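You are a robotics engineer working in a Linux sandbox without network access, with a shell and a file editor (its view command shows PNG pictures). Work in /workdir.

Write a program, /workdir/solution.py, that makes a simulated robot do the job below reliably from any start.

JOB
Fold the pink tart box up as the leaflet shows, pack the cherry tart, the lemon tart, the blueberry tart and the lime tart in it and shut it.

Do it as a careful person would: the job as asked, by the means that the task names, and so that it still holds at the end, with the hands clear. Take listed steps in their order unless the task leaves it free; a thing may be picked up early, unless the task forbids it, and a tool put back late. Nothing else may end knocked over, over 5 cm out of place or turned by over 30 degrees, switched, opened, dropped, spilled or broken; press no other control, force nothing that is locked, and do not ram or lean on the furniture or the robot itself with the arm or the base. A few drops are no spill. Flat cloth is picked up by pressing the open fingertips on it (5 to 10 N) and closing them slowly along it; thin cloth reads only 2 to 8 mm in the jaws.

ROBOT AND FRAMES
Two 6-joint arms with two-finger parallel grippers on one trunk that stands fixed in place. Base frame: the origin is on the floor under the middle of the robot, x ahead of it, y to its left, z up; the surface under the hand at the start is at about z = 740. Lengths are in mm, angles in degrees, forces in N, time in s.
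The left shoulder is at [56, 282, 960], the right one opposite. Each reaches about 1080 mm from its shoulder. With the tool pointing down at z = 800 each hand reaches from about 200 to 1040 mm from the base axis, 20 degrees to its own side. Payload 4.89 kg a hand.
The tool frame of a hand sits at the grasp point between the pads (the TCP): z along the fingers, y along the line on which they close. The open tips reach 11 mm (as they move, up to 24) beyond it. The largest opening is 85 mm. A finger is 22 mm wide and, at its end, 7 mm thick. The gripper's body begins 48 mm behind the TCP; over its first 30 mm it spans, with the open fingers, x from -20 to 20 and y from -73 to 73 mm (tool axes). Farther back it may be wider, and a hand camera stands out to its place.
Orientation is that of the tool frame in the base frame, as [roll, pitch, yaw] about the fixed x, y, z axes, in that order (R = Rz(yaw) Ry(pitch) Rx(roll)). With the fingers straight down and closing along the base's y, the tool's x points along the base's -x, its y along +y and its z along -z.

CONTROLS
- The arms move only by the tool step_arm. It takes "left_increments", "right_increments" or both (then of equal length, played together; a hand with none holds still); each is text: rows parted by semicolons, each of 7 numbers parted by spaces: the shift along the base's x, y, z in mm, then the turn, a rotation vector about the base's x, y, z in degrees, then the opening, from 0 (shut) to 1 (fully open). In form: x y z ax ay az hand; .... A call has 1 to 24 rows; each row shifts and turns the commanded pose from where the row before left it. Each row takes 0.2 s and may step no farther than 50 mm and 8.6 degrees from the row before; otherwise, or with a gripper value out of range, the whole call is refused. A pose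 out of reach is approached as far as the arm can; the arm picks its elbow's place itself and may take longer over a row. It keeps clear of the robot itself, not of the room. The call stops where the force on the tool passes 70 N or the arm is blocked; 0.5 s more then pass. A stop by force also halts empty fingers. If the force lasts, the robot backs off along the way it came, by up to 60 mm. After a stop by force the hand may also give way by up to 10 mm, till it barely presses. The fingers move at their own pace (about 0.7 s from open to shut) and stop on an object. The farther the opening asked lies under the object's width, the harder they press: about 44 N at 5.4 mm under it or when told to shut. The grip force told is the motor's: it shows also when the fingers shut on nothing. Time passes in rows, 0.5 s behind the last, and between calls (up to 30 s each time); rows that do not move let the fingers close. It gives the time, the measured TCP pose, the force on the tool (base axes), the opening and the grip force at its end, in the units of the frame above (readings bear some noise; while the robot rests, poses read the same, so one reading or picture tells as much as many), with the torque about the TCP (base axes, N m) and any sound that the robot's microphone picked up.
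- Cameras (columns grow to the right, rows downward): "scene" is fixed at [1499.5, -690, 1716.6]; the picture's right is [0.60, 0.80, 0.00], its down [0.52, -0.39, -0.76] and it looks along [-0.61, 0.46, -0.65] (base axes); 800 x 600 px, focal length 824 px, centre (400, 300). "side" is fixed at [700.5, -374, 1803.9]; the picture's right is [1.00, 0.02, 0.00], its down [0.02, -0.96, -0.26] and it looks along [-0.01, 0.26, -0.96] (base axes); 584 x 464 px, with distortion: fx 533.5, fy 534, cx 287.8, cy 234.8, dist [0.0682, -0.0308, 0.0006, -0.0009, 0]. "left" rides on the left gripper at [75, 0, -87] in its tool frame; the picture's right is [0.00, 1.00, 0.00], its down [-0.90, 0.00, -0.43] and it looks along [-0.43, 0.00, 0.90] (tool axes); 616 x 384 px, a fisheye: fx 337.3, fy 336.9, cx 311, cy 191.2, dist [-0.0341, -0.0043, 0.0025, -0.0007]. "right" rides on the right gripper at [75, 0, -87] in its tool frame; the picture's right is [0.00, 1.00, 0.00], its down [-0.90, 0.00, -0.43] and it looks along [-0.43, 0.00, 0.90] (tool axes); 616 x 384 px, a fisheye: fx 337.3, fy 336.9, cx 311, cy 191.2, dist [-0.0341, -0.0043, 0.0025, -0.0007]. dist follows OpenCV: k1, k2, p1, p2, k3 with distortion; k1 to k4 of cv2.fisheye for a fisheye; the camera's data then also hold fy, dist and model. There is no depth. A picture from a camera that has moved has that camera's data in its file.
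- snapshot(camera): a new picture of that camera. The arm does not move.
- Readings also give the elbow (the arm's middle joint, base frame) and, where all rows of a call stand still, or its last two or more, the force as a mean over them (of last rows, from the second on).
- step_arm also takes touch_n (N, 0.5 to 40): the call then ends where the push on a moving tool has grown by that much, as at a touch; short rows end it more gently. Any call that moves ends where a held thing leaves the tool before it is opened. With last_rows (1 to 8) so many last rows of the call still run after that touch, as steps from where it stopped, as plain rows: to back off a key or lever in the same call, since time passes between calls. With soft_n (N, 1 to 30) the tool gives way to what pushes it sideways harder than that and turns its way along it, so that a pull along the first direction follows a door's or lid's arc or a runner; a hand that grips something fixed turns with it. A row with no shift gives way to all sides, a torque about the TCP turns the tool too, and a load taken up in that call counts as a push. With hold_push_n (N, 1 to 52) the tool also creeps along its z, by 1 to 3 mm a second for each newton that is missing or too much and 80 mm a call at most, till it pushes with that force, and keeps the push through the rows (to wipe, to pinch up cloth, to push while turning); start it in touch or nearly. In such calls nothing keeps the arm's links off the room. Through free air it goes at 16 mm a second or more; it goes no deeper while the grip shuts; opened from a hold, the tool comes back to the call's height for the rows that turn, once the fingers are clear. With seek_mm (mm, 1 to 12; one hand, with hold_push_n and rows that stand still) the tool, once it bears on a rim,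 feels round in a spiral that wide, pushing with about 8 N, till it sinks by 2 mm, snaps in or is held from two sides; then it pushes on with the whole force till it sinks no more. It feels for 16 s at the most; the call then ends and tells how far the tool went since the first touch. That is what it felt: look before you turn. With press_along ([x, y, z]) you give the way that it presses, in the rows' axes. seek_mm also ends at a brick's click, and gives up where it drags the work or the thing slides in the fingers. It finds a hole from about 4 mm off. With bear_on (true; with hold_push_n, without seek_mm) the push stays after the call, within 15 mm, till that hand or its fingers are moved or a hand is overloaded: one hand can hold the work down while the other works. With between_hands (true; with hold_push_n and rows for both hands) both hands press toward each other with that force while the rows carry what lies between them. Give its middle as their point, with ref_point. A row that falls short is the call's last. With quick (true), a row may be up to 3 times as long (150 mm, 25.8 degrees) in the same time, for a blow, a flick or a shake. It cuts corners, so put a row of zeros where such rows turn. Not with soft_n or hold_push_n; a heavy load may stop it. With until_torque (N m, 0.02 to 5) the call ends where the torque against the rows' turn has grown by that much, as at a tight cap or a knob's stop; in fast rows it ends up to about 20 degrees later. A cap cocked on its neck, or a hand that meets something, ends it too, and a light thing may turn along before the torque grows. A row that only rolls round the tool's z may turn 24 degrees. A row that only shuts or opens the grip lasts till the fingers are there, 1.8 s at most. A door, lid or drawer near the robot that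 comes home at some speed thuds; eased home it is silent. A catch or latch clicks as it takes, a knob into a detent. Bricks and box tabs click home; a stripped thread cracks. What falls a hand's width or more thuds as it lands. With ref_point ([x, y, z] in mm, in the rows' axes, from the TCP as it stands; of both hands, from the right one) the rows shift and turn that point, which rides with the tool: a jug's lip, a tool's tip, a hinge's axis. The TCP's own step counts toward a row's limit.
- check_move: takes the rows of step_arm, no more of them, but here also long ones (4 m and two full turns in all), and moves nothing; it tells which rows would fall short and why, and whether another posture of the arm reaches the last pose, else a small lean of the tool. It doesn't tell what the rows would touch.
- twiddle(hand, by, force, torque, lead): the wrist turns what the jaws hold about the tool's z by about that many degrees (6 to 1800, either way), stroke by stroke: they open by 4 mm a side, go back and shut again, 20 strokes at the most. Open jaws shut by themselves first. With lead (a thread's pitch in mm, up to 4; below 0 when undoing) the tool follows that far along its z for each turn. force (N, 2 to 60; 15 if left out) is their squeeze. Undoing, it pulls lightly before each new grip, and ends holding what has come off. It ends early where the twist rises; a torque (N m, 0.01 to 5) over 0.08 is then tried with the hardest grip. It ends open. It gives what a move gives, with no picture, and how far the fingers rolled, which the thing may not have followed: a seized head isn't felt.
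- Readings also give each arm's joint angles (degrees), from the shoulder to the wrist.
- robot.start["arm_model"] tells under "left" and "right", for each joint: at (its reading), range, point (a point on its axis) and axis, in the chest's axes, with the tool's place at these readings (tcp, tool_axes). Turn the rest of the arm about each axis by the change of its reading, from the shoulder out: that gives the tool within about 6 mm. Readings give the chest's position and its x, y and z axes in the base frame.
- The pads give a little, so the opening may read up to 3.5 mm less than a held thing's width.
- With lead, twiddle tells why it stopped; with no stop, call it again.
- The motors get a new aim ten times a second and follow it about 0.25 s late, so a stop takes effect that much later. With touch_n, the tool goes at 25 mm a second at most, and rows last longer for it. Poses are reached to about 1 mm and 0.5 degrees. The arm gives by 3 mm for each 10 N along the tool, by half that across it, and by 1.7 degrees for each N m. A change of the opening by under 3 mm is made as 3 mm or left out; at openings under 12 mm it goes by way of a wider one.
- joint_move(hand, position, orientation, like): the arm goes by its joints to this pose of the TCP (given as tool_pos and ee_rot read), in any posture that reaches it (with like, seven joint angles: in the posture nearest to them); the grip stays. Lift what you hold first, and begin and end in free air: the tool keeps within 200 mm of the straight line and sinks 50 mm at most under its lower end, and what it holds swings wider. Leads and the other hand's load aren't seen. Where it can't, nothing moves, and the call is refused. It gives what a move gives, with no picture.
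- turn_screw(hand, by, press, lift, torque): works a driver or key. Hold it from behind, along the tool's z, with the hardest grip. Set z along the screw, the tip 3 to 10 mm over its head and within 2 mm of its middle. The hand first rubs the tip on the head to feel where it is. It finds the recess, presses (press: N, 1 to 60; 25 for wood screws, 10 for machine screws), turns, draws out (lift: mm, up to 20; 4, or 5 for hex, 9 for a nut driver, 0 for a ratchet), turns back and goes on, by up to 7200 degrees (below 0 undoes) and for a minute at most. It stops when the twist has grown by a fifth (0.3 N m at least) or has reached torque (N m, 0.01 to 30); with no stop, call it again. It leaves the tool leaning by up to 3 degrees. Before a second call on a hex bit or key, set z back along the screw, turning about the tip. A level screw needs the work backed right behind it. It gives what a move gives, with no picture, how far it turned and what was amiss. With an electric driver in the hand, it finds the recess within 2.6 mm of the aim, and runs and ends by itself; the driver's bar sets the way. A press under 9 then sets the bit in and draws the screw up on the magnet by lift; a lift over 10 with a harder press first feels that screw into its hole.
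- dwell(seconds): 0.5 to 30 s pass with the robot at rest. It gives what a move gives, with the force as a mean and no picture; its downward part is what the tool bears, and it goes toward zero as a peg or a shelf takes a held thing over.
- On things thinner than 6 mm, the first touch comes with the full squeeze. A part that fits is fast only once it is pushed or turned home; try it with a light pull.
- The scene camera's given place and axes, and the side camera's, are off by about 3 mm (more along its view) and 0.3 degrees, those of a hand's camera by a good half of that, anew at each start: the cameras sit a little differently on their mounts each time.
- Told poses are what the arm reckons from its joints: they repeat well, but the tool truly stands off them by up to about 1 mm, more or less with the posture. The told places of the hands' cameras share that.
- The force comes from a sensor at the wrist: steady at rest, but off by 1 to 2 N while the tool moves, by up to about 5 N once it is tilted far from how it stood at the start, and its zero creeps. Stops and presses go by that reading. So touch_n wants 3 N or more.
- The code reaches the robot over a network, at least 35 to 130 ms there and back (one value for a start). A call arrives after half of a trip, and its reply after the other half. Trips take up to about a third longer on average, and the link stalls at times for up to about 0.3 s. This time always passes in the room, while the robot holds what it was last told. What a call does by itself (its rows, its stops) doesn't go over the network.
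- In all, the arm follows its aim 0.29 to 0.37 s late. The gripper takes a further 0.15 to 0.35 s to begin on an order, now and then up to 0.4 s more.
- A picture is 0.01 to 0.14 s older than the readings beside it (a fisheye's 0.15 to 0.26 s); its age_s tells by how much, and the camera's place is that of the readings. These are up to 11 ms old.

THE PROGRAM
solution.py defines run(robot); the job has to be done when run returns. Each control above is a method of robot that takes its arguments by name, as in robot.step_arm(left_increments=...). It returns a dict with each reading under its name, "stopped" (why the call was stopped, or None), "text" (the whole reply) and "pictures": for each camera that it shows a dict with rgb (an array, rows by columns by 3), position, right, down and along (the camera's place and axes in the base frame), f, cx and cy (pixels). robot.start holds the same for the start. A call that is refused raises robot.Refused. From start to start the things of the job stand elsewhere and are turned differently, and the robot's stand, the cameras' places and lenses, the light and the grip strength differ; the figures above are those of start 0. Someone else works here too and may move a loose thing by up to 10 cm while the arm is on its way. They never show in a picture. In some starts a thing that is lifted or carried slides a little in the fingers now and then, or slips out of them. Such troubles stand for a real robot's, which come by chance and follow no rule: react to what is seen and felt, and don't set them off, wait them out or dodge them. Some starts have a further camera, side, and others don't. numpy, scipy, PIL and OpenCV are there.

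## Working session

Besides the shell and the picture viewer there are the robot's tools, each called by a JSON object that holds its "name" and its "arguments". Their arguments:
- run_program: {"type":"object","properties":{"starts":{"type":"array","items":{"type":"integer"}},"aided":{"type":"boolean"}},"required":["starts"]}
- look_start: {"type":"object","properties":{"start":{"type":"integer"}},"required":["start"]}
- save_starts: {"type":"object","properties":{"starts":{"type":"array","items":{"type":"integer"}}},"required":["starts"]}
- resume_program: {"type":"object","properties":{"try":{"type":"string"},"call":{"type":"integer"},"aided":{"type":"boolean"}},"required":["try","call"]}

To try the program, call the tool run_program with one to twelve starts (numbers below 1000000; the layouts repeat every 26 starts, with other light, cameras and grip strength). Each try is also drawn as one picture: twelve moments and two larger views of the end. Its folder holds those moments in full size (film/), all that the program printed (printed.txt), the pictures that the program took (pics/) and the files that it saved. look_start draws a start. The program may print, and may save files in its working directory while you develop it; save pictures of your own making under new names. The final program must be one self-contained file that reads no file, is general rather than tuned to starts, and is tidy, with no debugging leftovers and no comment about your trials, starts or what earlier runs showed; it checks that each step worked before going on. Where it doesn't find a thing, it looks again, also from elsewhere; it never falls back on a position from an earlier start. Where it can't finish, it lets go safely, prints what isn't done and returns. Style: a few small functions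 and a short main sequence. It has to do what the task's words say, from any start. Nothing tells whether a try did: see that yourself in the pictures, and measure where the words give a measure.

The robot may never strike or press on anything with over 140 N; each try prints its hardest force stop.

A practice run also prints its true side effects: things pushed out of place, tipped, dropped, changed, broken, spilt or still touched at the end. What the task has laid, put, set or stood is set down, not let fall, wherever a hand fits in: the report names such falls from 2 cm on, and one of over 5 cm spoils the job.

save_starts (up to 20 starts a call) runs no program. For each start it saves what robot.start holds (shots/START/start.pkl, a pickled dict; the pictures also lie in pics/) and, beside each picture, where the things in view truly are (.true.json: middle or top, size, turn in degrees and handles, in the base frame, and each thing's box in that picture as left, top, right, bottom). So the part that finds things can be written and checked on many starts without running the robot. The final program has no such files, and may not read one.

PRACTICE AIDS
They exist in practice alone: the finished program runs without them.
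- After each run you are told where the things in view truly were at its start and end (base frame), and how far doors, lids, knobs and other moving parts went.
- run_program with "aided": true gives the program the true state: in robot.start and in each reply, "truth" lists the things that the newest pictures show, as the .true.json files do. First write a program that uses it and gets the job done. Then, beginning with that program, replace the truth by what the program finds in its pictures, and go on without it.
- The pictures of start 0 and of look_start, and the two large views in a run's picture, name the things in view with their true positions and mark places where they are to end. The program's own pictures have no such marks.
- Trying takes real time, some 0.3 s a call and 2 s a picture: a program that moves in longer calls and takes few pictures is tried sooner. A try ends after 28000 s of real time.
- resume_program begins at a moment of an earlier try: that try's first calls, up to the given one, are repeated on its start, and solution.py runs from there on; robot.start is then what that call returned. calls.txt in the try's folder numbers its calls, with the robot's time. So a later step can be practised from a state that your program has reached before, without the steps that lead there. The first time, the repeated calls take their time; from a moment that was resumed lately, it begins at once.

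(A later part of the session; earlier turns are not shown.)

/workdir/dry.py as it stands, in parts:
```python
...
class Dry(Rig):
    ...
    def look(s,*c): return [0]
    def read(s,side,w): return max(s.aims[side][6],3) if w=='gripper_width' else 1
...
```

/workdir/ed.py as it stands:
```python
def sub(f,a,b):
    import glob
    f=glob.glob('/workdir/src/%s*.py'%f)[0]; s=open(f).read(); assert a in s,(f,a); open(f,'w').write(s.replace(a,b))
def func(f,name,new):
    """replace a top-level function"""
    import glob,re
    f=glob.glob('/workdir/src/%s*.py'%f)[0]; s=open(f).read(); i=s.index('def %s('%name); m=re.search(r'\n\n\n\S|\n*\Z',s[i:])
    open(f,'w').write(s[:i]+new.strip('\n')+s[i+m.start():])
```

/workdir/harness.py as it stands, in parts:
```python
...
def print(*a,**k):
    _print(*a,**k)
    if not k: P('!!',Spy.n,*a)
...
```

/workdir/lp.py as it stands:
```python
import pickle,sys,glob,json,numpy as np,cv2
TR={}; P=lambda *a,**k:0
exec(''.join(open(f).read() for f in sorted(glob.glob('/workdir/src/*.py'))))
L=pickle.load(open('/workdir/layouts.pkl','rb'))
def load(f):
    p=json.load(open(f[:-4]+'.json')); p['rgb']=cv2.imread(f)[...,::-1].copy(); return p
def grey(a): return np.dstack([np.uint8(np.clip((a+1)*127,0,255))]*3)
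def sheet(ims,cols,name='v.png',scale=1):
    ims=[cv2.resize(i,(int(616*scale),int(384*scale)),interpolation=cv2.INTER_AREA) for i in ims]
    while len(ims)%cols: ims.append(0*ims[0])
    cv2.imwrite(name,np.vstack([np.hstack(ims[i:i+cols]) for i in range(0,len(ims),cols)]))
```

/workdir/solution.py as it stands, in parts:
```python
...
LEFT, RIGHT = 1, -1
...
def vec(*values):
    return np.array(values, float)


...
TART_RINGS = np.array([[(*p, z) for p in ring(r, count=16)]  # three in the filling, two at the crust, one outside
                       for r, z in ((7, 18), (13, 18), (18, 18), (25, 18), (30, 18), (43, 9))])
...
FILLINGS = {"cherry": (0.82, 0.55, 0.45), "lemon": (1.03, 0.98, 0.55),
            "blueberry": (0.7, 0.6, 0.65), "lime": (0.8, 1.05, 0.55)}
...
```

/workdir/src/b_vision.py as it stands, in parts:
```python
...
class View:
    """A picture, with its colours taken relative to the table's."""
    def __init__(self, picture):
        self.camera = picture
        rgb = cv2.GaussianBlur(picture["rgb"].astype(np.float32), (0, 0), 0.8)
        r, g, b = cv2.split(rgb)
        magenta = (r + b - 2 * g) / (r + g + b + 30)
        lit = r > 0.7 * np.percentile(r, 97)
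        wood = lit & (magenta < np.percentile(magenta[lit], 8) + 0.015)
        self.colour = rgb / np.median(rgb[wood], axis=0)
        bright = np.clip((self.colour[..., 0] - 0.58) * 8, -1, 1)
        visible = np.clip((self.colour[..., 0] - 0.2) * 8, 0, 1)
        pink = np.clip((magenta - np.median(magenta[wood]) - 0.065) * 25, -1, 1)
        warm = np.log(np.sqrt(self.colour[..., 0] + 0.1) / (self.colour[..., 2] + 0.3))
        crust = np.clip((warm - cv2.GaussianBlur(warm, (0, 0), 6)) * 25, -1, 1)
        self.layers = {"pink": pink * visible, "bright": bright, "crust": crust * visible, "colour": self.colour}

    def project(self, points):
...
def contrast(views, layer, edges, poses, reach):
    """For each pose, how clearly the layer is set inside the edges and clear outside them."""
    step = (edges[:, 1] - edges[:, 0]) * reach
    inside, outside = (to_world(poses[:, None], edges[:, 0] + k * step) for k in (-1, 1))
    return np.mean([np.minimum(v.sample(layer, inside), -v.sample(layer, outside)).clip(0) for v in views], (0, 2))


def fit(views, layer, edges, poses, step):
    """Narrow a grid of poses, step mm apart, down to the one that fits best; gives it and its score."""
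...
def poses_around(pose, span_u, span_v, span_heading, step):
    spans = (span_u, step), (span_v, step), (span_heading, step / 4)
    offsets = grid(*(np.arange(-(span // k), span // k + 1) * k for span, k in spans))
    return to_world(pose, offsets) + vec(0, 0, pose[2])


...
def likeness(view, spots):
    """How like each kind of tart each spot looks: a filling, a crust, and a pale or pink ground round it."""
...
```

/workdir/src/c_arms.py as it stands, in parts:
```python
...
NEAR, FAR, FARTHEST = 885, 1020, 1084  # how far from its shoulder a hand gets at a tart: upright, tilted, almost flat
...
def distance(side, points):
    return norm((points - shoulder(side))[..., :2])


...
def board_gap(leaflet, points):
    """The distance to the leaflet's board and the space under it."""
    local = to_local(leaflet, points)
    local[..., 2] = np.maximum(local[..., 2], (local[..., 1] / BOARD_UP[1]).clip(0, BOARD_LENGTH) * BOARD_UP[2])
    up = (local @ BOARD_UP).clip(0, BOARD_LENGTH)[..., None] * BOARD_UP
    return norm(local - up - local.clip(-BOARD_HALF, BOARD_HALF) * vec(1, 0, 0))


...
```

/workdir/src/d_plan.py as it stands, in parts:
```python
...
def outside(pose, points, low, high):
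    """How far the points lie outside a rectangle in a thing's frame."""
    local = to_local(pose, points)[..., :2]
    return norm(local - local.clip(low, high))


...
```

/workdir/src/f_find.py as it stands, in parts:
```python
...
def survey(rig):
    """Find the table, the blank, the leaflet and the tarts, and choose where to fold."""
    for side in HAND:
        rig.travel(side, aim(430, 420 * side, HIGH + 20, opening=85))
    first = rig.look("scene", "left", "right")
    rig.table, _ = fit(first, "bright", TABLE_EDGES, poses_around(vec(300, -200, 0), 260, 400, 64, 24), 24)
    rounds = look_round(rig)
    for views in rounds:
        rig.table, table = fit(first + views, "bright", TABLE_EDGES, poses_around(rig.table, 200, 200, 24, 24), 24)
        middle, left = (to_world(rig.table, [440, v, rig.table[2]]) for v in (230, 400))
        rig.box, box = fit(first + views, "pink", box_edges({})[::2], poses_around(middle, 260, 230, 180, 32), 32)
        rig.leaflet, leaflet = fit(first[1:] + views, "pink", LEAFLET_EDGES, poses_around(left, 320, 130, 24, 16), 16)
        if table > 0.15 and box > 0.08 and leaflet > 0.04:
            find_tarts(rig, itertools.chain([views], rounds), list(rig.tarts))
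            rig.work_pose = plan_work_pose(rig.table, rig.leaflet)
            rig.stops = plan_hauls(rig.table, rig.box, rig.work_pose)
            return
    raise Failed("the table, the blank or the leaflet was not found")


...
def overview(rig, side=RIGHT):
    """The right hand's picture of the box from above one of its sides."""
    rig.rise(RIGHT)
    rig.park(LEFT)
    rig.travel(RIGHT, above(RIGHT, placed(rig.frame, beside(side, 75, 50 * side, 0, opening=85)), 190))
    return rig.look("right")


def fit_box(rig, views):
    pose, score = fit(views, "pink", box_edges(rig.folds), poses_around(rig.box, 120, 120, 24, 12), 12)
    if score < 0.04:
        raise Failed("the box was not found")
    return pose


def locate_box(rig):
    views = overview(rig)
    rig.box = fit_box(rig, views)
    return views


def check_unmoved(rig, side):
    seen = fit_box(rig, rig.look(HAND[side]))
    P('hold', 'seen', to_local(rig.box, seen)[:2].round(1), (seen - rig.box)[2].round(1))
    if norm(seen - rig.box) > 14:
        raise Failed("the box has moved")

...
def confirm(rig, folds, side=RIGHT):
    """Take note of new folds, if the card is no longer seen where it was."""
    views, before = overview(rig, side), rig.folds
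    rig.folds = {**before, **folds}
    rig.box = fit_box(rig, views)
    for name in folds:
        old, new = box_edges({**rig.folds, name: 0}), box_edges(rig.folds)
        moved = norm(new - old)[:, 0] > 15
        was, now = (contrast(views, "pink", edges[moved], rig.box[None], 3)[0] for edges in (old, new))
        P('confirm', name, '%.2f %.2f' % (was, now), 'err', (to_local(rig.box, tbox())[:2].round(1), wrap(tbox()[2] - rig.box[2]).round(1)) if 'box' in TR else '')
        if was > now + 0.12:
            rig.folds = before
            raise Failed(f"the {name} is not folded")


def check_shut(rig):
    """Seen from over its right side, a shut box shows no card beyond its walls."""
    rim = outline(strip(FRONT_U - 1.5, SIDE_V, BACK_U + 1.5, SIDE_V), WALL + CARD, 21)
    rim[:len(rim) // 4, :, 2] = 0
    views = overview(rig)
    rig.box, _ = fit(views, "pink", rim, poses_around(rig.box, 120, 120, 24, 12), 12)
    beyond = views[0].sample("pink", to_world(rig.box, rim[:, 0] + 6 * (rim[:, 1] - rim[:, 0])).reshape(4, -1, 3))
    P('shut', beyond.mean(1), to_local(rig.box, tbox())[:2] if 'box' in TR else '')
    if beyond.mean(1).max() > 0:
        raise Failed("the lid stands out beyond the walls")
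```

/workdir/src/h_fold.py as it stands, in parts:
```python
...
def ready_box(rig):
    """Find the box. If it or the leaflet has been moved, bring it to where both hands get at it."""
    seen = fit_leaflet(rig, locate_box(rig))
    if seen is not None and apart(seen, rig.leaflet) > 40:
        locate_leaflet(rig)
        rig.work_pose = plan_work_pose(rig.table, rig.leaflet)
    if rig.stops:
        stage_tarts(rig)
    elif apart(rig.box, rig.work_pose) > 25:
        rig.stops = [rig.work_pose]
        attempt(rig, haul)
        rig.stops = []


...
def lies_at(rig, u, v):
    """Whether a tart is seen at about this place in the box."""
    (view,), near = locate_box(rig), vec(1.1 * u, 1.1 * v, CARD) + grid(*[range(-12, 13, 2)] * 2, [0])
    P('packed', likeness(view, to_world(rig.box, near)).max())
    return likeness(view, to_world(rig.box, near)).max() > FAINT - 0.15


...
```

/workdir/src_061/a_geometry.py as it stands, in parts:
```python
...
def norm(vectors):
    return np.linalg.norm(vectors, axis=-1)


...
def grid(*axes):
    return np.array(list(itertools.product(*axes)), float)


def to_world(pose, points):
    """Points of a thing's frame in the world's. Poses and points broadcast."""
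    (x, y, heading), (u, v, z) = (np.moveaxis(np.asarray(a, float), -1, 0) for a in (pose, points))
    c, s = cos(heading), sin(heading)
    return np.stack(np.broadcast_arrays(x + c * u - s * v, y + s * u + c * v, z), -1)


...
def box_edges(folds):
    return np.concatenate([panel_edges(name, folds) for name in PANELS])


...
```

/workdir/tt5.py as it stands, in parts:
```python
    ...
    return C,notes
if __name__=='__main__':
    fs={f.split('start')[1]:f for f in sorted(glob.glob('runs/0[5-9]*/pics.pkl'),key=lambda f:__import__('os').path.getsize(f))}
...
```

View /workdir/v.png

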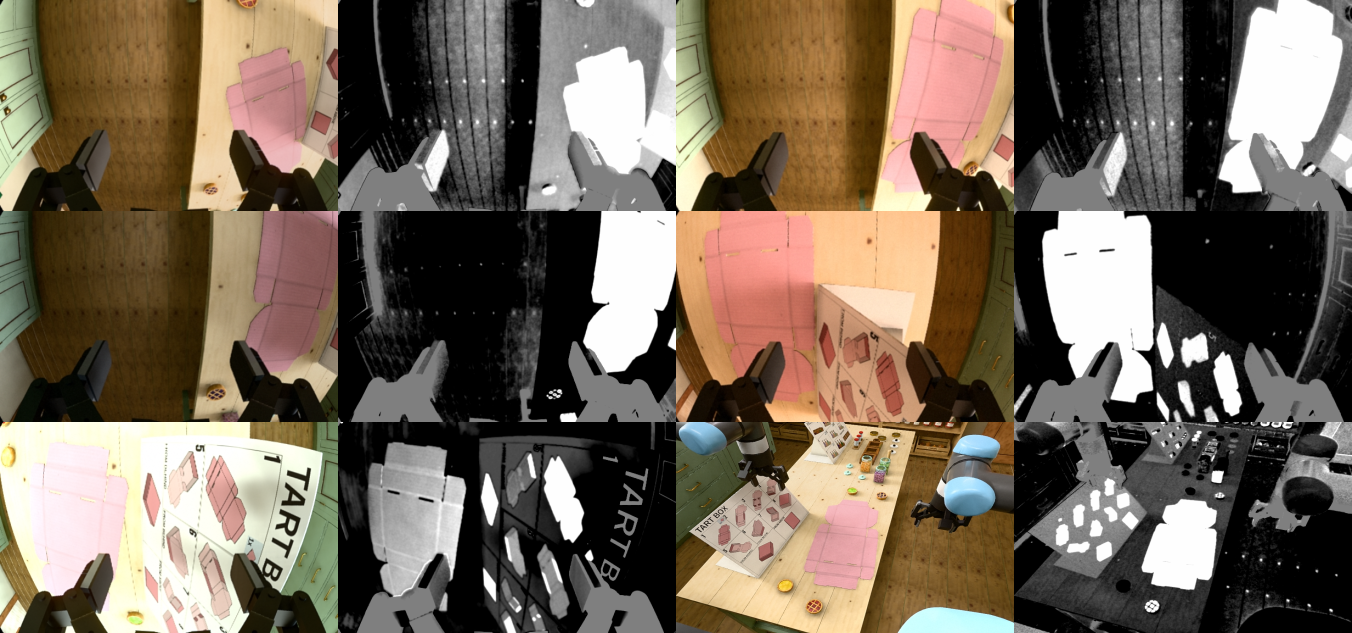

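```bash
cd /workdir && free -g | head -2; cp -r src src_v3; python3 - <<'E'
from ed import *
sub('b','''        lit = r > 0.7 * np.percentile(r, 97)
        wood = lit & (magenta < np.percentile(magenta[lit], 8) + 0.015)
        self.colour = rgb / np.median(rgb[wood], axis=0)
        bright = np.clip((self.colour[..., 0] - 0.58) * 8, -1, 1)
        visible = np.clip((self.colour[..., 0] - 0.2) * 8, 0, 1)
        pink = np.clip((magenta - np.median(magenta[wood]) - 0.065) * 25, -1, 1)
        warm = np.log(np.sqrt(self.colour[..., 0] + 0.1) / (self.colour[..., 2] + 0.3))
        crust = np.clip((warm - cv2.GaussianBlur(warm, (0, 0), 6)) * 25, -1, 1)
        self.layers = {"pink": pink * visible, "bright": bright, "crust": crust * visible, "colour": self.colour}
''','''        lit = (r > 0.7 * np.percentile(r, 97)) & (r > g - 3)
        wood = lit & (magenta < np.percentile(magenta[lit], 8) + 0.015)
        magenta -= np.median(magenta[wood])
        colour = rgb / np.median(rgb[wood], axis=0)
        vivid = np.clip((255 - np.median(b[wood])) / 70, 0.1, 1)  # overexposure pales the card and the wood
        warm = np.log(np.sqrt(colour[..., 0] + 0.1) / (colour[..., 2] + 0.3))
        soft = lambda excess: np.clip(excess * 25, -1, 1) * np.clip((colour[..., 0] - 0.2) * 8, 0, 1)
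        self.layers = {"colour": colour, "bright": np.clip((colour[..., 0] - 0.58) * 8, -1, 1),
                       "pink": soft(magenta - 0.065), "card": soft(magenta / vivid - 0.065),
                       "crust": soft(warm - cv2.GaussianBlur(warm, (0, 0), 6))}
''')
E
cat > t25.py <<'E'
exec(open('lp.py').read())
out=[]
fs=[('runs/092_start307/pics/%03d_right.png'%k,21) for k in (7,12,16,82)]+[('shots/%d/pics/000_%s.png'%(s,c),s%26) for s,c in [(1019,'right'),(277,'right'),(1092,'left'),(1059,'left')]]
for f,l in fs:
    p=load(f); v=View(p); out+=[p['rgb'][...,::-1],grey(v.layers['card'])]
    for lay in ('pink','card'):
        po,sc=fit([v],lay,box_edges({}),poses_around(L[l][1]+vec(5,-7,1),120,120,24,12),12); print(lay,(po-L[l][1]).round(1),round(float(sc),2),end='  ')
    print(v.layers['card'].dtype)
sheet(out,4,scale=.55)
E
python3 t25.py
```

```text
               total        used        free      shared  buff/cache   available
Mem:               3           0           3           0           0           3
pink [86.9 -3.1  5.4] 0.02  card [86.9 -3.1  5.4] 0.02  float32
pink [-80.5  81.1  18.9] 0.01  card [-80.5  81.1  18.9] 0.01  float32
pink [-48.7 114.1  25.2] 0.01  card [-48.7 114.1  25.2] 0.01  float32
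pink [140.1  98.1 -14.3] 0.02  card [138.8  97.7 -13.9] 0.02  float32
pink [ 2.7  3.1 -0.2] 0.13  card [ 2.7  3.1 -0.2] 0.13  float32
pink [ 0.5  1.6 -0.2] 0.07  card [-1.1  1.5 -0.2] 0.14  float32
pink [ 4.6 -2.6 -0.2] 0.09  card [ 1.1 -1.3  0.2] 0.12  float32
pink [-4.4 -4.6 -0. ] 0.09  card [-4.  -3.4  0.1] 0.15  float32
```

View /workdir/v.png

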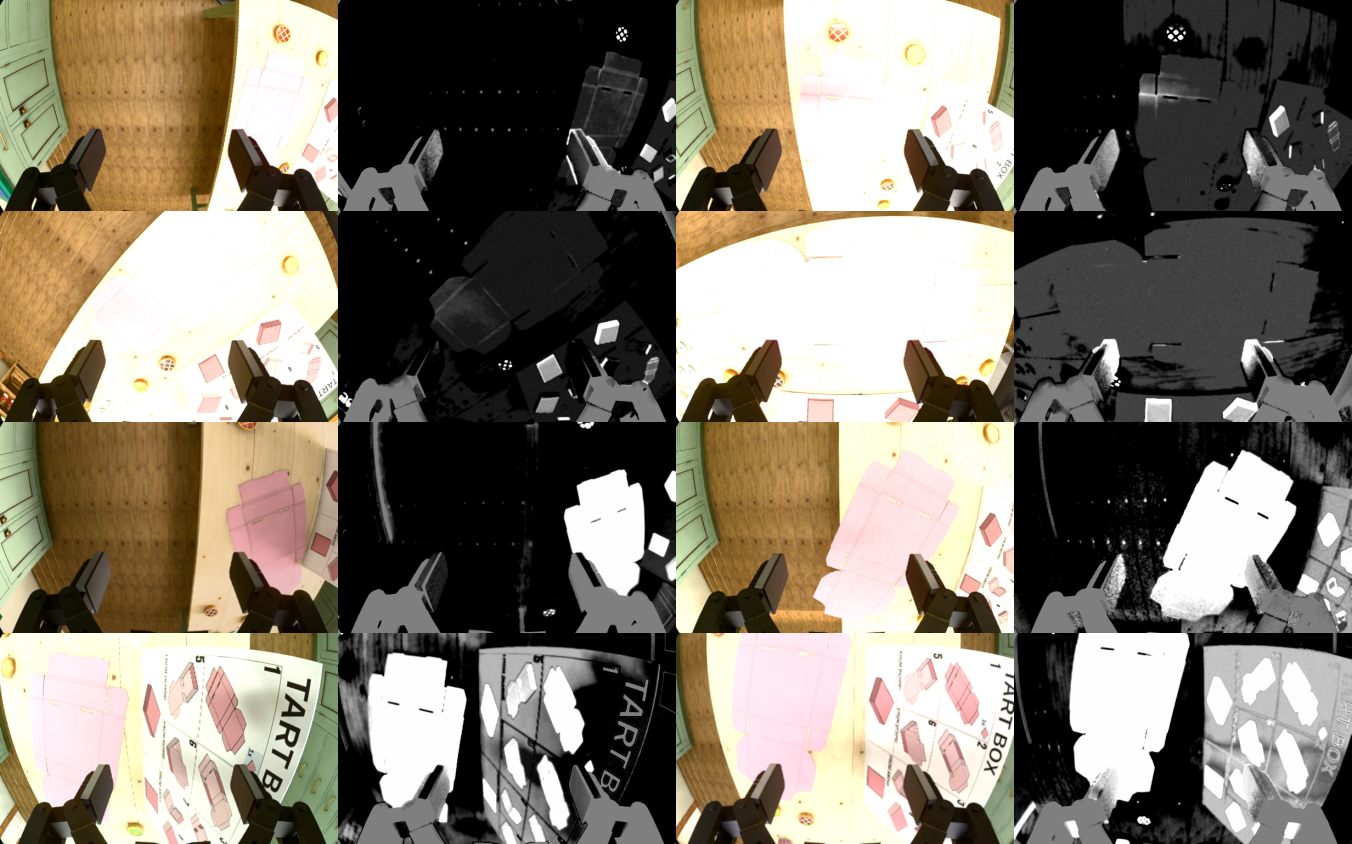

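```bash
cd /workdir && python3 - <<'E'
from ed import *
sub('b','''        self.layers = {"colour": colour, "bright": np.clip((colour[..., 0] - 0.58) * 8, -1, 1),
                       "pink": soft(magenta - 0.065), "card": soft(magenta / vivid - 0.065),
                       "crust": soft(warm - cv2.GaussianBlur(warm, (0, 0), 6))}
''','''        self.layers = {"colour": colour, "bright": np.clip((colour[..., 0] - 0.58) * 8, -1, 1),
                       "pink": soft(magenta - 0.065), "crust": soft(warm - cv2.GaussianBlur(warm, (0, 0), 6)),
                       "card": soft(np.maximum(magenta / vivid - 0.065, (b - 251) / 80))}
''')
sub('b','  # overexposure pales the card and the wood','  # overexposure pales the card, even to white')
E
python3 t25.py
```

```text
pink [86.9 -3.1  5.4] 0.02  card [-0.   5.7 -0.3] 0.12  float32
pink [-80.5  81.1  18.9] 0.01  card [-0.7  2.9 -0.4] 0.09  float32
pink [-48.7 114.1  25.2] 0.01  card [-1.9 -0.4 -0.8] 0.14  float32
pink [140.1  98.1 -14.3] 0.02  card [ 0.4  3.7 -0.1] 0.12  float32
pink [ 2.7  3.1 -0.2] 0.13  card [ 2.7  3.1 -0.2] 0.13  float32
pink [ 0.5  1.6 -0.2] 0.07  card [-1.1  1.5 -0.2] 0.14  float32
pink [ 4.6 -2.6 -0.2] 0.09  card [ 1.1 -1.3  0.2] 0.12  float32
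pink [-4.4 -4.6 -0. ] 0.09  card [-4.  -3.4  0.1] 0.15  float32
```

View /workdir/v.png

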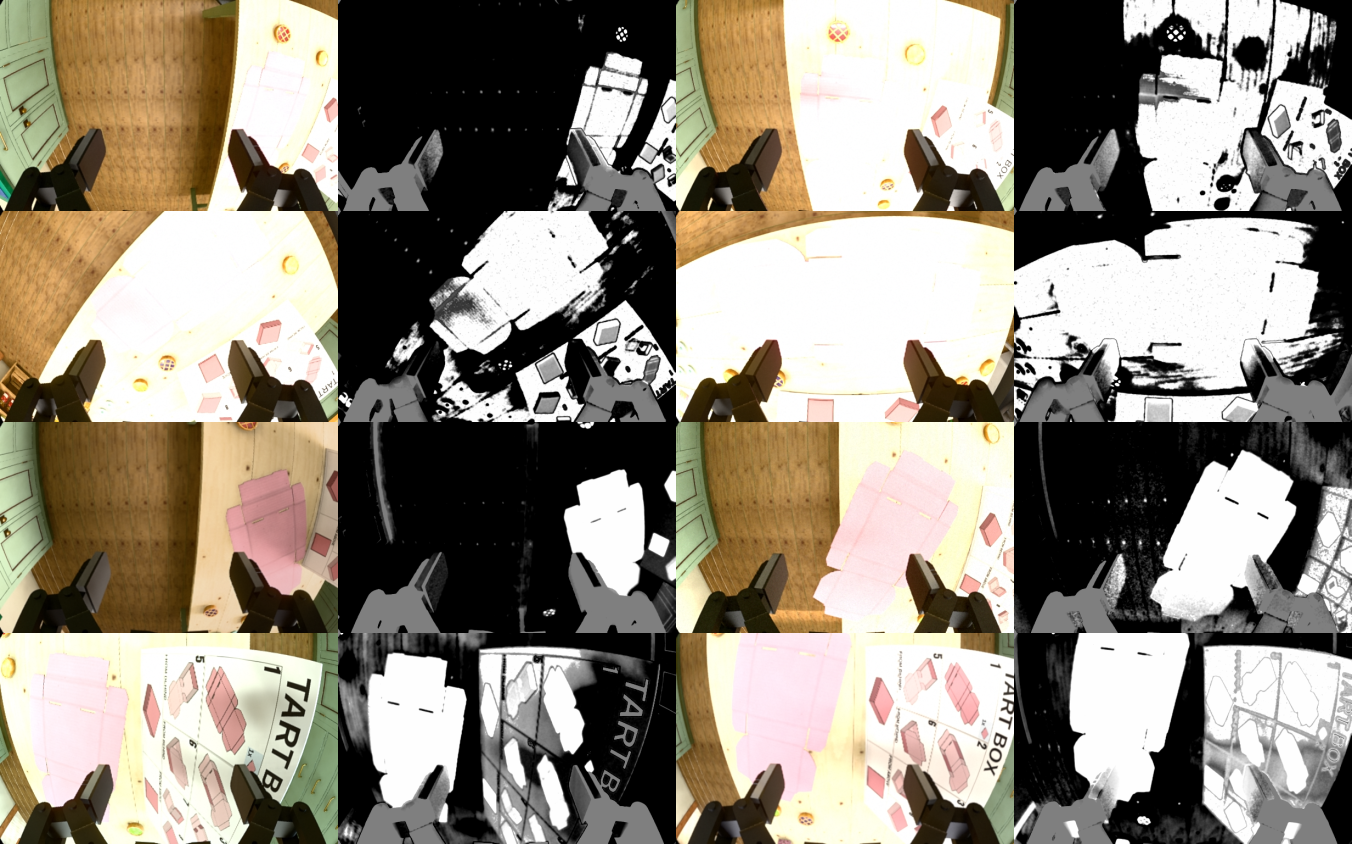

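```bash
cd /workdir && python3 - <<'E'
from ed import *
sub('f','fit(first + views, "pink", box_edges({})','fit(first + views, "card", box_edges({})')
sub('f','fit(views, "pink", box_edges(rig.folds)','fit(views, "card", box_edges(rig.folds)')
sub('f','contrast(views, "pink", edges[moved]','contrast(views, "card", edges[moved]')
sub('f','fit(views, "pink", rim','fit(views, "card", rim')
func('f','locate_box','''
def locate_box(rig):
    """Find the box, if need be from its other side and from afar. Gives the pictures."""
    views = overview(rig)
    try:
        rig.box = fit_box(rig, views)
    except Failed:
        views = overview(rig, LEFT) + rig.look("scene")
        rig.box = fit_box(rig, views)
    return views
''')
sub('h','(view,), near = locate_box(rig), vec','view, near = locate_box(rig)[0], vec')
E
cat > tds.py <<'E'
"""list of (file or pkl ref, kind, tarts{name:pos}, layout) for testing the tart finder"""
exec(open('/workdir/lp.py').read())
import os
def items():
    out=[]; seen=set()
    for d in sorted(glob.glob('shots/*')):
        s=int(d[6:])
        for c in('right','left','scene'): out.append((d+'/pics/000_%s.png'%c,'scene' if c=='scene' else 'hand',s))
    for d in sorted(glob.glob('runs/*'))[::-1]:
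        s=int(d.split('start')[1])
        if s not in seen and all(os.path.exists(d+'/pics/%03d_right.png'%k) for k in(7,12,16)):
            seen.add(s); out+=[(d+'/pics/%03d_right.png'%k,'round',s) for k in(12,16)]
    return out
def area(s):
    tb,b,l,T=L[s%26]; spots=to_world(tb,grid(range(20,1000,6),range(20,620,6),[0]))
    return spots[(np.minimum(distance(LEFT,spots),distance(RIGHT,spots))<FARTHEST+45)&(outside(l,spots,(-210,0),(210,500))>10)&(np.min([norm(spots-t) for t in T.values()],0)>45)]
def raw(view,spots):
    p=spots[:,None]+TART_RINGS.reshape(-1,3)
    return np.concatenate([view.sample('colour',p)]+[view.sample(l,p)[...,None] for l in('pink','crust')],-1).reshape(len(spots),-1,16,5).astype(np.float16)
def one(it):
    cv2.setNumThreads(1); f,kind,s=it; v=View(load(f)); T=L[s%26][3]; pos=[]
    for n,t in T.items():
        r=14 if kind=='scene' else 8; G=t+grid(range(-r,r+1),range(-r,r+1),[0]); k=likeness(v,G).max(0); top=G[np.argsort(-k)[:25]]; a=raw(v,np.vstack([top,t]))
        clear=a[0,:5,:,0].min()>0.22 and (a[0,5,:,0]>0.25).mean()>.85 and board_gap(L[s%26][2],np.linspace(t,np.array(v.camera['position'])-[0,0,740],200)).min()>22
        if clear: pos.append((f,kind,n,float(k.max()),a[:25],top[0]))
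    sp=area(s); x,y=v.project(sp); sp=sp[(x>0)&(y>0)&(x<v.layers['pink'].shape[1])&(y<v.layers['pink'].shape[0])]
    if len(sp)<300: return pos,None
    k=likeness(v,sp).max(0); top=sp[np.argsort(-k)[:60]]; G=(top[:,None]+grid(range(-2,3,2),range(-2,3,2),[0])).reshape(-1,3); kk=likeness(v,G).max(0).reshape(60,9)
    c=np.vstack([G.reshape(60,9,3)[np.arange(60),kk.argmax(1)],sp[np.argsort(-k)[60:1500:24]],sp[::len(sp)//60]])
    return pos,(f,kind,raw(v,c),c)
if __name__=='__main__':
    from multiprocessing import Pool
    R=Pool(2).map(one,items(),8); pos=[p for r in R for p in r[0]]; neg=[r[1] for r in R if r[1]]
    pickle.dump((pos,neg),open(sys.argv[1],'wb')); print(len(pos),len(neg))
E
time OMP_NUM_THREADS=1 python3 tds.py tds0.pkl
cat > tlr.py <<'E'
exec(open('lp.py').read())
pos,neg=pickle.load(open(sys.argv[1],'rb'))
class Fake:
    def __init__(s,a): s.a=a.astype(np.float32)
    def sample(s,l,p): return s.a[...,:3].copy() if l=='colour' else s.a[...,3 if l=='pink' else 4]
def report(fn):
    sc=lambda a: fn(Fake(a),np.zeros((len(a),3)))
    ps=[sc(p[4]) for p in pos]; P_=np.array([k.max() for k in ps]); N_=np.array([sc(n[2]).max() for n in neg]); pk=np.array([p[1] for p in pos]); pn=np.array([p[2] for p in pos]); nk=np.array([n[1] for n in neg])
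    for kind in('round','hand','scene'):
        print(kind,(pk==kind).sum(),*['%s %s'%(n[:3],np.percentile(P_[(pk==kind)&(pn==n)],(0,3,10,50)).round(2)) for n in FILLINGS],'NEG',np.percentile(N_[nk==kind],(50,90,98,100)).round(2))
    print('wrong kind',sum(list(FILLINGS)[k.max(1).argmax()]!=p[2] for k,p in zip(ps,pos)),'missed at neg98',(P_<np.percentile(N_,98)).sum(),'at neg100',(P_<N_.max()).sum())
    return P_,N_,sc
def crops(P_,N_,sc,n=24):
    out=[]
    for f,pt,s in [(pos[i][0],pos[i][5],P_[i]) for i in np.argsort(P_)[:2*n]]+[(neg[i][0],neg[i][3][sc(neg[i][2]).max(0).argmax()],N_[i]) for i in np.argsort(-N_)[:n]]:
        p=load(f); v=View(p); v.layers['raw']=p['rgb'][...,::-1].copy(); im=v.sample('raw',(pt+grid(range(-52,52),range(-52,52),[18])).reshape(104,104,3))
        cv2.putText(im,'%.2f'%s,(2,12),0,.45,(255,0,0),1); out.append(im)
    cv2.imwrite('v.png',np.vstack([np.hstack(out[i:i+12]) for i in range(0,len(out),12)]))
if __name__=='__main__': crops(*report(likeness))
E
python3 tlr.py tds0.pkl
```

```text
1235 642
round 195 che [-1.32 -0.35 -0.09  0.05] lem [-1.52 -0.28 -0.08  0.07] blu [-1.34 -1.04 -0.55 -0.05] lim [-1.13 -0.71 -0.34 -0.08] NEG [-0.44 -0.38 -0.32 -0.26]
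hand 322 che [-0.3  -0.26 -0.19 -0.08] lem [-0.35 -0.22 -0.15  0.06] blu [-0.55 -0.48 -0.32 -0.06] lim [-0.81 -0.5  -0.35 -0.1 ] NEG [-0.44 -0.34 -0.29 -0.22]
scene 718 che [-0.73 -0.37 -0.26 -0.09] lem [-0.61 -0.39 -0.31 -0.05] blu [-0.37 -0.19 -0.11  0.03] lim [-0.63 -0.24 -0.13  0.02] NEG [-0.37 -0.29 -0.26 -0.24]
wrong kind 36 missed at neg98 118 at neg100 173
real	1m55.066s
user	3m22.970s
sys	0m20.691s
```

View /workdir/v.png

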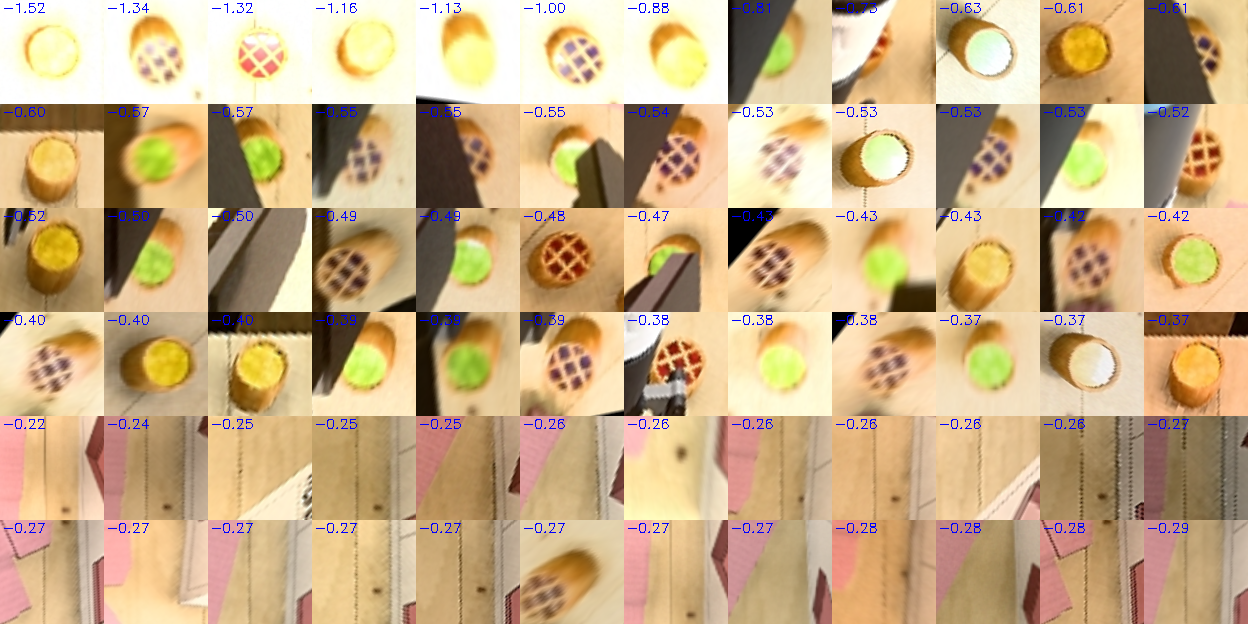

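```bash
cd /workdir && python3 - <<'E'
from ed import *
sub('b','lit = (r > 0.7 * np.percentile(r, 97)) & (r > g - 3)','lit = (r > 0.7 * np.percentile(r, 97)) & (g > 0.65 * np.percentile(g, 97)) & (r > g - 3)')
E
OMP_NUM_THREADS=1 python3 tds.py tds0.pkl; cat > tl2.py <<'E'
import sys; __name__='x'; exec(open('tlr.py').read())
def logs(view,spots,e=0.15):
    colours = view.sample("colour", 0).reshape(len(spots), -1, 16, 3); pink, crust = (view.sample(layer, 0).reshape(len(spots), -1, 16) for layer in ("pink", "crust"))
    colours[:, -1][pink[:, -1] > 0] = 1
    lg=np.log(colours+e); ground=np.median(lg[:,-1],1)
    return lg-ground[:,None,None],pink,crust,ground
P0,_,sc=report(likeness)
for n in FILLINGS:
    a=np.array([p[4][0] for p,s in zip(pos,P0) if p[2]==n]); s,*_=logs(Fake(a),a)
    print(n,*[(np.median(s[:,k].mean((1,2)),0).round(2),s[:,k].mean((1,2)).std(0).round(2)) for k in (slice(0,3),slice(3,4),slice(4,5))])
E
python3 tl2.py tds0.pkl | sed 's/array//g; s/, dtype=float32//g'
```

```text
1235 642
round 195 che [-0.37 -0.27 -0.09  0.05] lem [-0.28 -0.14 -0.05  0.07] blu [-0.61 -0.55 -0.33 -0.04] lim [-0.57 -0.45 -0.29 -0.06] NEG [-0.44 -0.38 -0.32 -0.26]
hand 322 che [-0.3  -0.26 -0.19 -0.08] lem [-0.35 -0.22 -0.15  0.06] blu [-0.55 -0.49 -0.32 -0.06] lim [-0.81 -0.5  -0.36 -0.1 ] NEG [-0.44 -0.34 -0.29 -0.22]
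scene 718 che [-0.73 -0.37 -0.26 -0.09] lem [-0.61 -0.39 -0.31 -0.05] blu [-0.37 -0.19 -0.11  0.03] lim [-0.63 -0.24 -0.13  0.02] NEG [-0.37 -0.29 -0.26 -0.24]
wrong kind 35 missed at neg98 113 at neg100 164
cherry (([-0.15, -0.44, -0.62]), ([0.05, 0.09, 0.14])) (([-0.1 , -0.27, -0.53]), ([0.05, 0.07, 0.13])) (([-0.09, -0.17, -0.35]), ([0.04, 0.06, 0.12]))
lemon (([ 0.03,  0.03, -0.29]), ([0.04, 0.04, 0.22])) (([-0.07, -0.18, -0.48]), ([0.03, 0.05, 0.12])) (([-0.08, -0.16, -0.35]), ([0.04, 0.04, 0.11]))
blueberry (([-0.31, -0.42, -0.36]), ([0.08, 0.08, 0.09])) (([-0.11, -0.25, -0.46]), ([0.05, 0.05, 0.09])) (([-0.1 , -0.18, -0.37]), ([0.05, 0.05, 0.09]))
lime (([-0.19,  0.06, -0.45]), ([0.06, 0.05, 0.15])) (([-0.12, -0.19, -0.53]), ([0.05, 0.07, 0.12])) (([-0.1 , -0.18, -0.37]), ([0.05, 0.05, 0.08]))
```

```bash
cd /workdir && cat > tl3.py <<'E'
import sys; __name__='x'; exec(open('tlr.py').read())
from scipy.optimize import minimize
CR=(-0.1,-0.22,-0.5); FI=[(-0.15,-0.44,-0.62),(0.03,0.03,-0.35),(-0.31,-0.42,-0.36),(-0.19,0.06,-0.45)]
def unl(seen,c,ks): return np.min([norm((seen-k*vec(*c))@(np.eye(3)-0.17)).mean(1) for k in ks],0)
def feats(view,spots,e=0.15):
    colours = view.sample("colour", 0).reshape(len(spots), -1, 16, 3); pink, crust = (view.sample(layer, 0).reshape(len(spots), -1, 16) for layer in ("pink", "crust"))
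    colours[:, -1][pink[:, -1] > 0] = 1
    lg=np.log(colours+e); ground=np.median(lg[:,-1],1); s=lg-ground[:,None,None]
    q=s[:, :3].reshape(-1, 3, 4, 4, 3).mean((1, 3)); fill=np.array([unl(q,f,(0.5,1,1.6)) for f in FI]); warm=s[...,0]-s[...,2]
    F=dict(fill=fill.min(0),c3=crust[:,3].mean(1),c4=crust[:,4].mean(1),p3=pink[:,3].clip(0).mean(1),rim=unl(s[:,3],CR,(0.7,1,1.4)),dark=(-s[:,-1].min(2)).clip(.15,.6).mean(1),
      warm=warm[:,3].clip(0,.3).mean(1),wmin=warm[:,3].reshape(-1,4,4).mean(2).min(1).clip(0,.25),
      inner=norm(q).clip(0,.3).mean(1),gd=(-ground[:,0]).clip(0.3),big=norm(s[:,3]).clip(0,.4).mean(1),w4=warm[:,4].clip(0,.3).mean(1))
    return F,fill
cache=lambda a: feats(Fake(a),a)[0]
FP=[cache(p[4]) for p in pos]; FN=[cache(n[2]) for n in neg]
def train(keys):
    XP=np.array([np.array([f[k] for k in keys]).T for f in FP]); XN=np.concatenate([np.array([f[k] for k in keys]).T for f in FN]); pick=np.zeros(len(XP),int); w=np.zeros(len(keys)+1)
    for _ in range(3):
        A=XP[np.arange(len(XP)),pick].astype(float); B=XN.astype(float)
        w=minimize(lambda w:np.logaddexp(0,-(A@w[1:]+w[0])).sum()+0.3*np.logaddexp(0,B@w[1:]+w[0]).sum()+0.1*(w[1:]**2).sum(),w).x
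        pick=(XP@w[1:]).argmax(1)
    print('\n',dict(zip(keys,(w[1:]/10).round(2).tolist())),round(w[0]/10,2))
    def fn(view,spots):
        F,fill=feats(view,spots); return (w[0]+sum(x*F[k] for k,x in zip(keys[1:],w[2:]))+w[1]*fill)/10
    return report(fn)
train(list(FP[0]))
train(['fill','c3','c4','rim','dark','warm'])
crops(*train(['fill','c3','c4','rim','dark','warm','gd','wmin']))
E
python3 tl3.py tds0.pkl
```

```text
 {'fill': -0.75, 'c3': 0.95, 'c4': -0.95, 'p3': -0.79, 'rim': 0.22, 'dark': -0.27, 'warm': 1.29, 'wmin': 0.31, 'inner': 0.86, 'gd': -0.47, 'big': 0.45, 'w4': 0.33} -0.99
round 195 che [0.1  0.35 0.74 0.98] lem [0.21 0.28 0.41 0.77] blu [-0.08 -0.07  0.05  0.47] lim [0.06 0.09 0.21 0.6 ] NEG [-0.5  -0.24  0.06  0.24]
hand 322 che [0.08 0.26 0.42 0.72] lem [0.06 0.38 0.5  0.8 ] blu [-0.5  -0.19 -0.06  0.44] lim [-0.4  -0.07  0.15  0.55] NEG [-0.4  -0.13  0.1   0.4 ]
scene 718 che [-0.64  0.06  0.24  0.59] lem [-0.68 -0.06  0.17  0.59] blu [0.04 0.24 0.36 0.68] lim [-0.    0.3   0.54  0.83] NEG [-0.34 -0.1   0.09  0.39]
wrong kind 40 missed at neg98 78 at neg100 249

 {'fill': -0.76, 'c3': 1.05, 'c4': -1.05, 'rim': 0.12, 'dark': 0.1, 'warm': 2.16} -1.02
round 195 che [0.24 0.46 0.79 1.12] lem [0.29 0.34 0.49 0.86] blu [-0.13 -0.12  0.02  0.42] lim [0.02 0.09 0.2  0.55] NEG [-0.41 -0.24  0.06  0.23]
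hand 322 che [0.16 0.33 0.43 0.75] lem [0.16 0.48 0.57 0.93] blu [-0.58 -0.27 -0.13  0.38] lim [-0.46 -0.12  0.11  0.52] NEG [-0.37 -0.13  0.13  0.37]
scene 718 che [-0.76  0.04  0.24  0.59] lem [-0.79 -0.    0.18  0.58] blu [-0.03  0.19  0.3   0.64] lim [-0.05  0.33  0.52  0.82] NEG [-0.33 -0.11  0.13  0.33]
wrong kind 39 missed at neg98 88 at neg100 248

 {'fill': -0.78, 'c3': 0.99, 'c4': -1.05, 'rim': 0.18, 'dark': 0.11, 'warm': 1.86, 'gd': -0.38, 'wmin': 0.6} -0.9
round 195 che [0.25 0.5  0.82 1.14] lem [0.31 0.37 0.51 0.88] blu [-0.2  -0.16 -0.01  0.4 ] lim [0.01 0.05 0.22 0.58] NEG [-0.43 -0.26  0.05  0.24]
hand 322 che [0.17 0.36 0.47 0.78] lem [0.11 0.49 0.59 0.95] blu [-0.56 -0.25 -0.13  0.39] lim [-0.48 -0.12  0.07  0.53] NEG [-0.38 -0.12  0.16  0.42]
scene 718 che [-0.72  0.04  0.23  0.62] lem [-0.73 -0.02  0.2   0.62] blu [-0.05  0.19  0.32  0.67] lim [-0.06  0.33  0.55  0.85] NEG [-0.34 -0.12  0.13  0.38]
wrong kind 39 missed at neg98 96 at neg100 274
```

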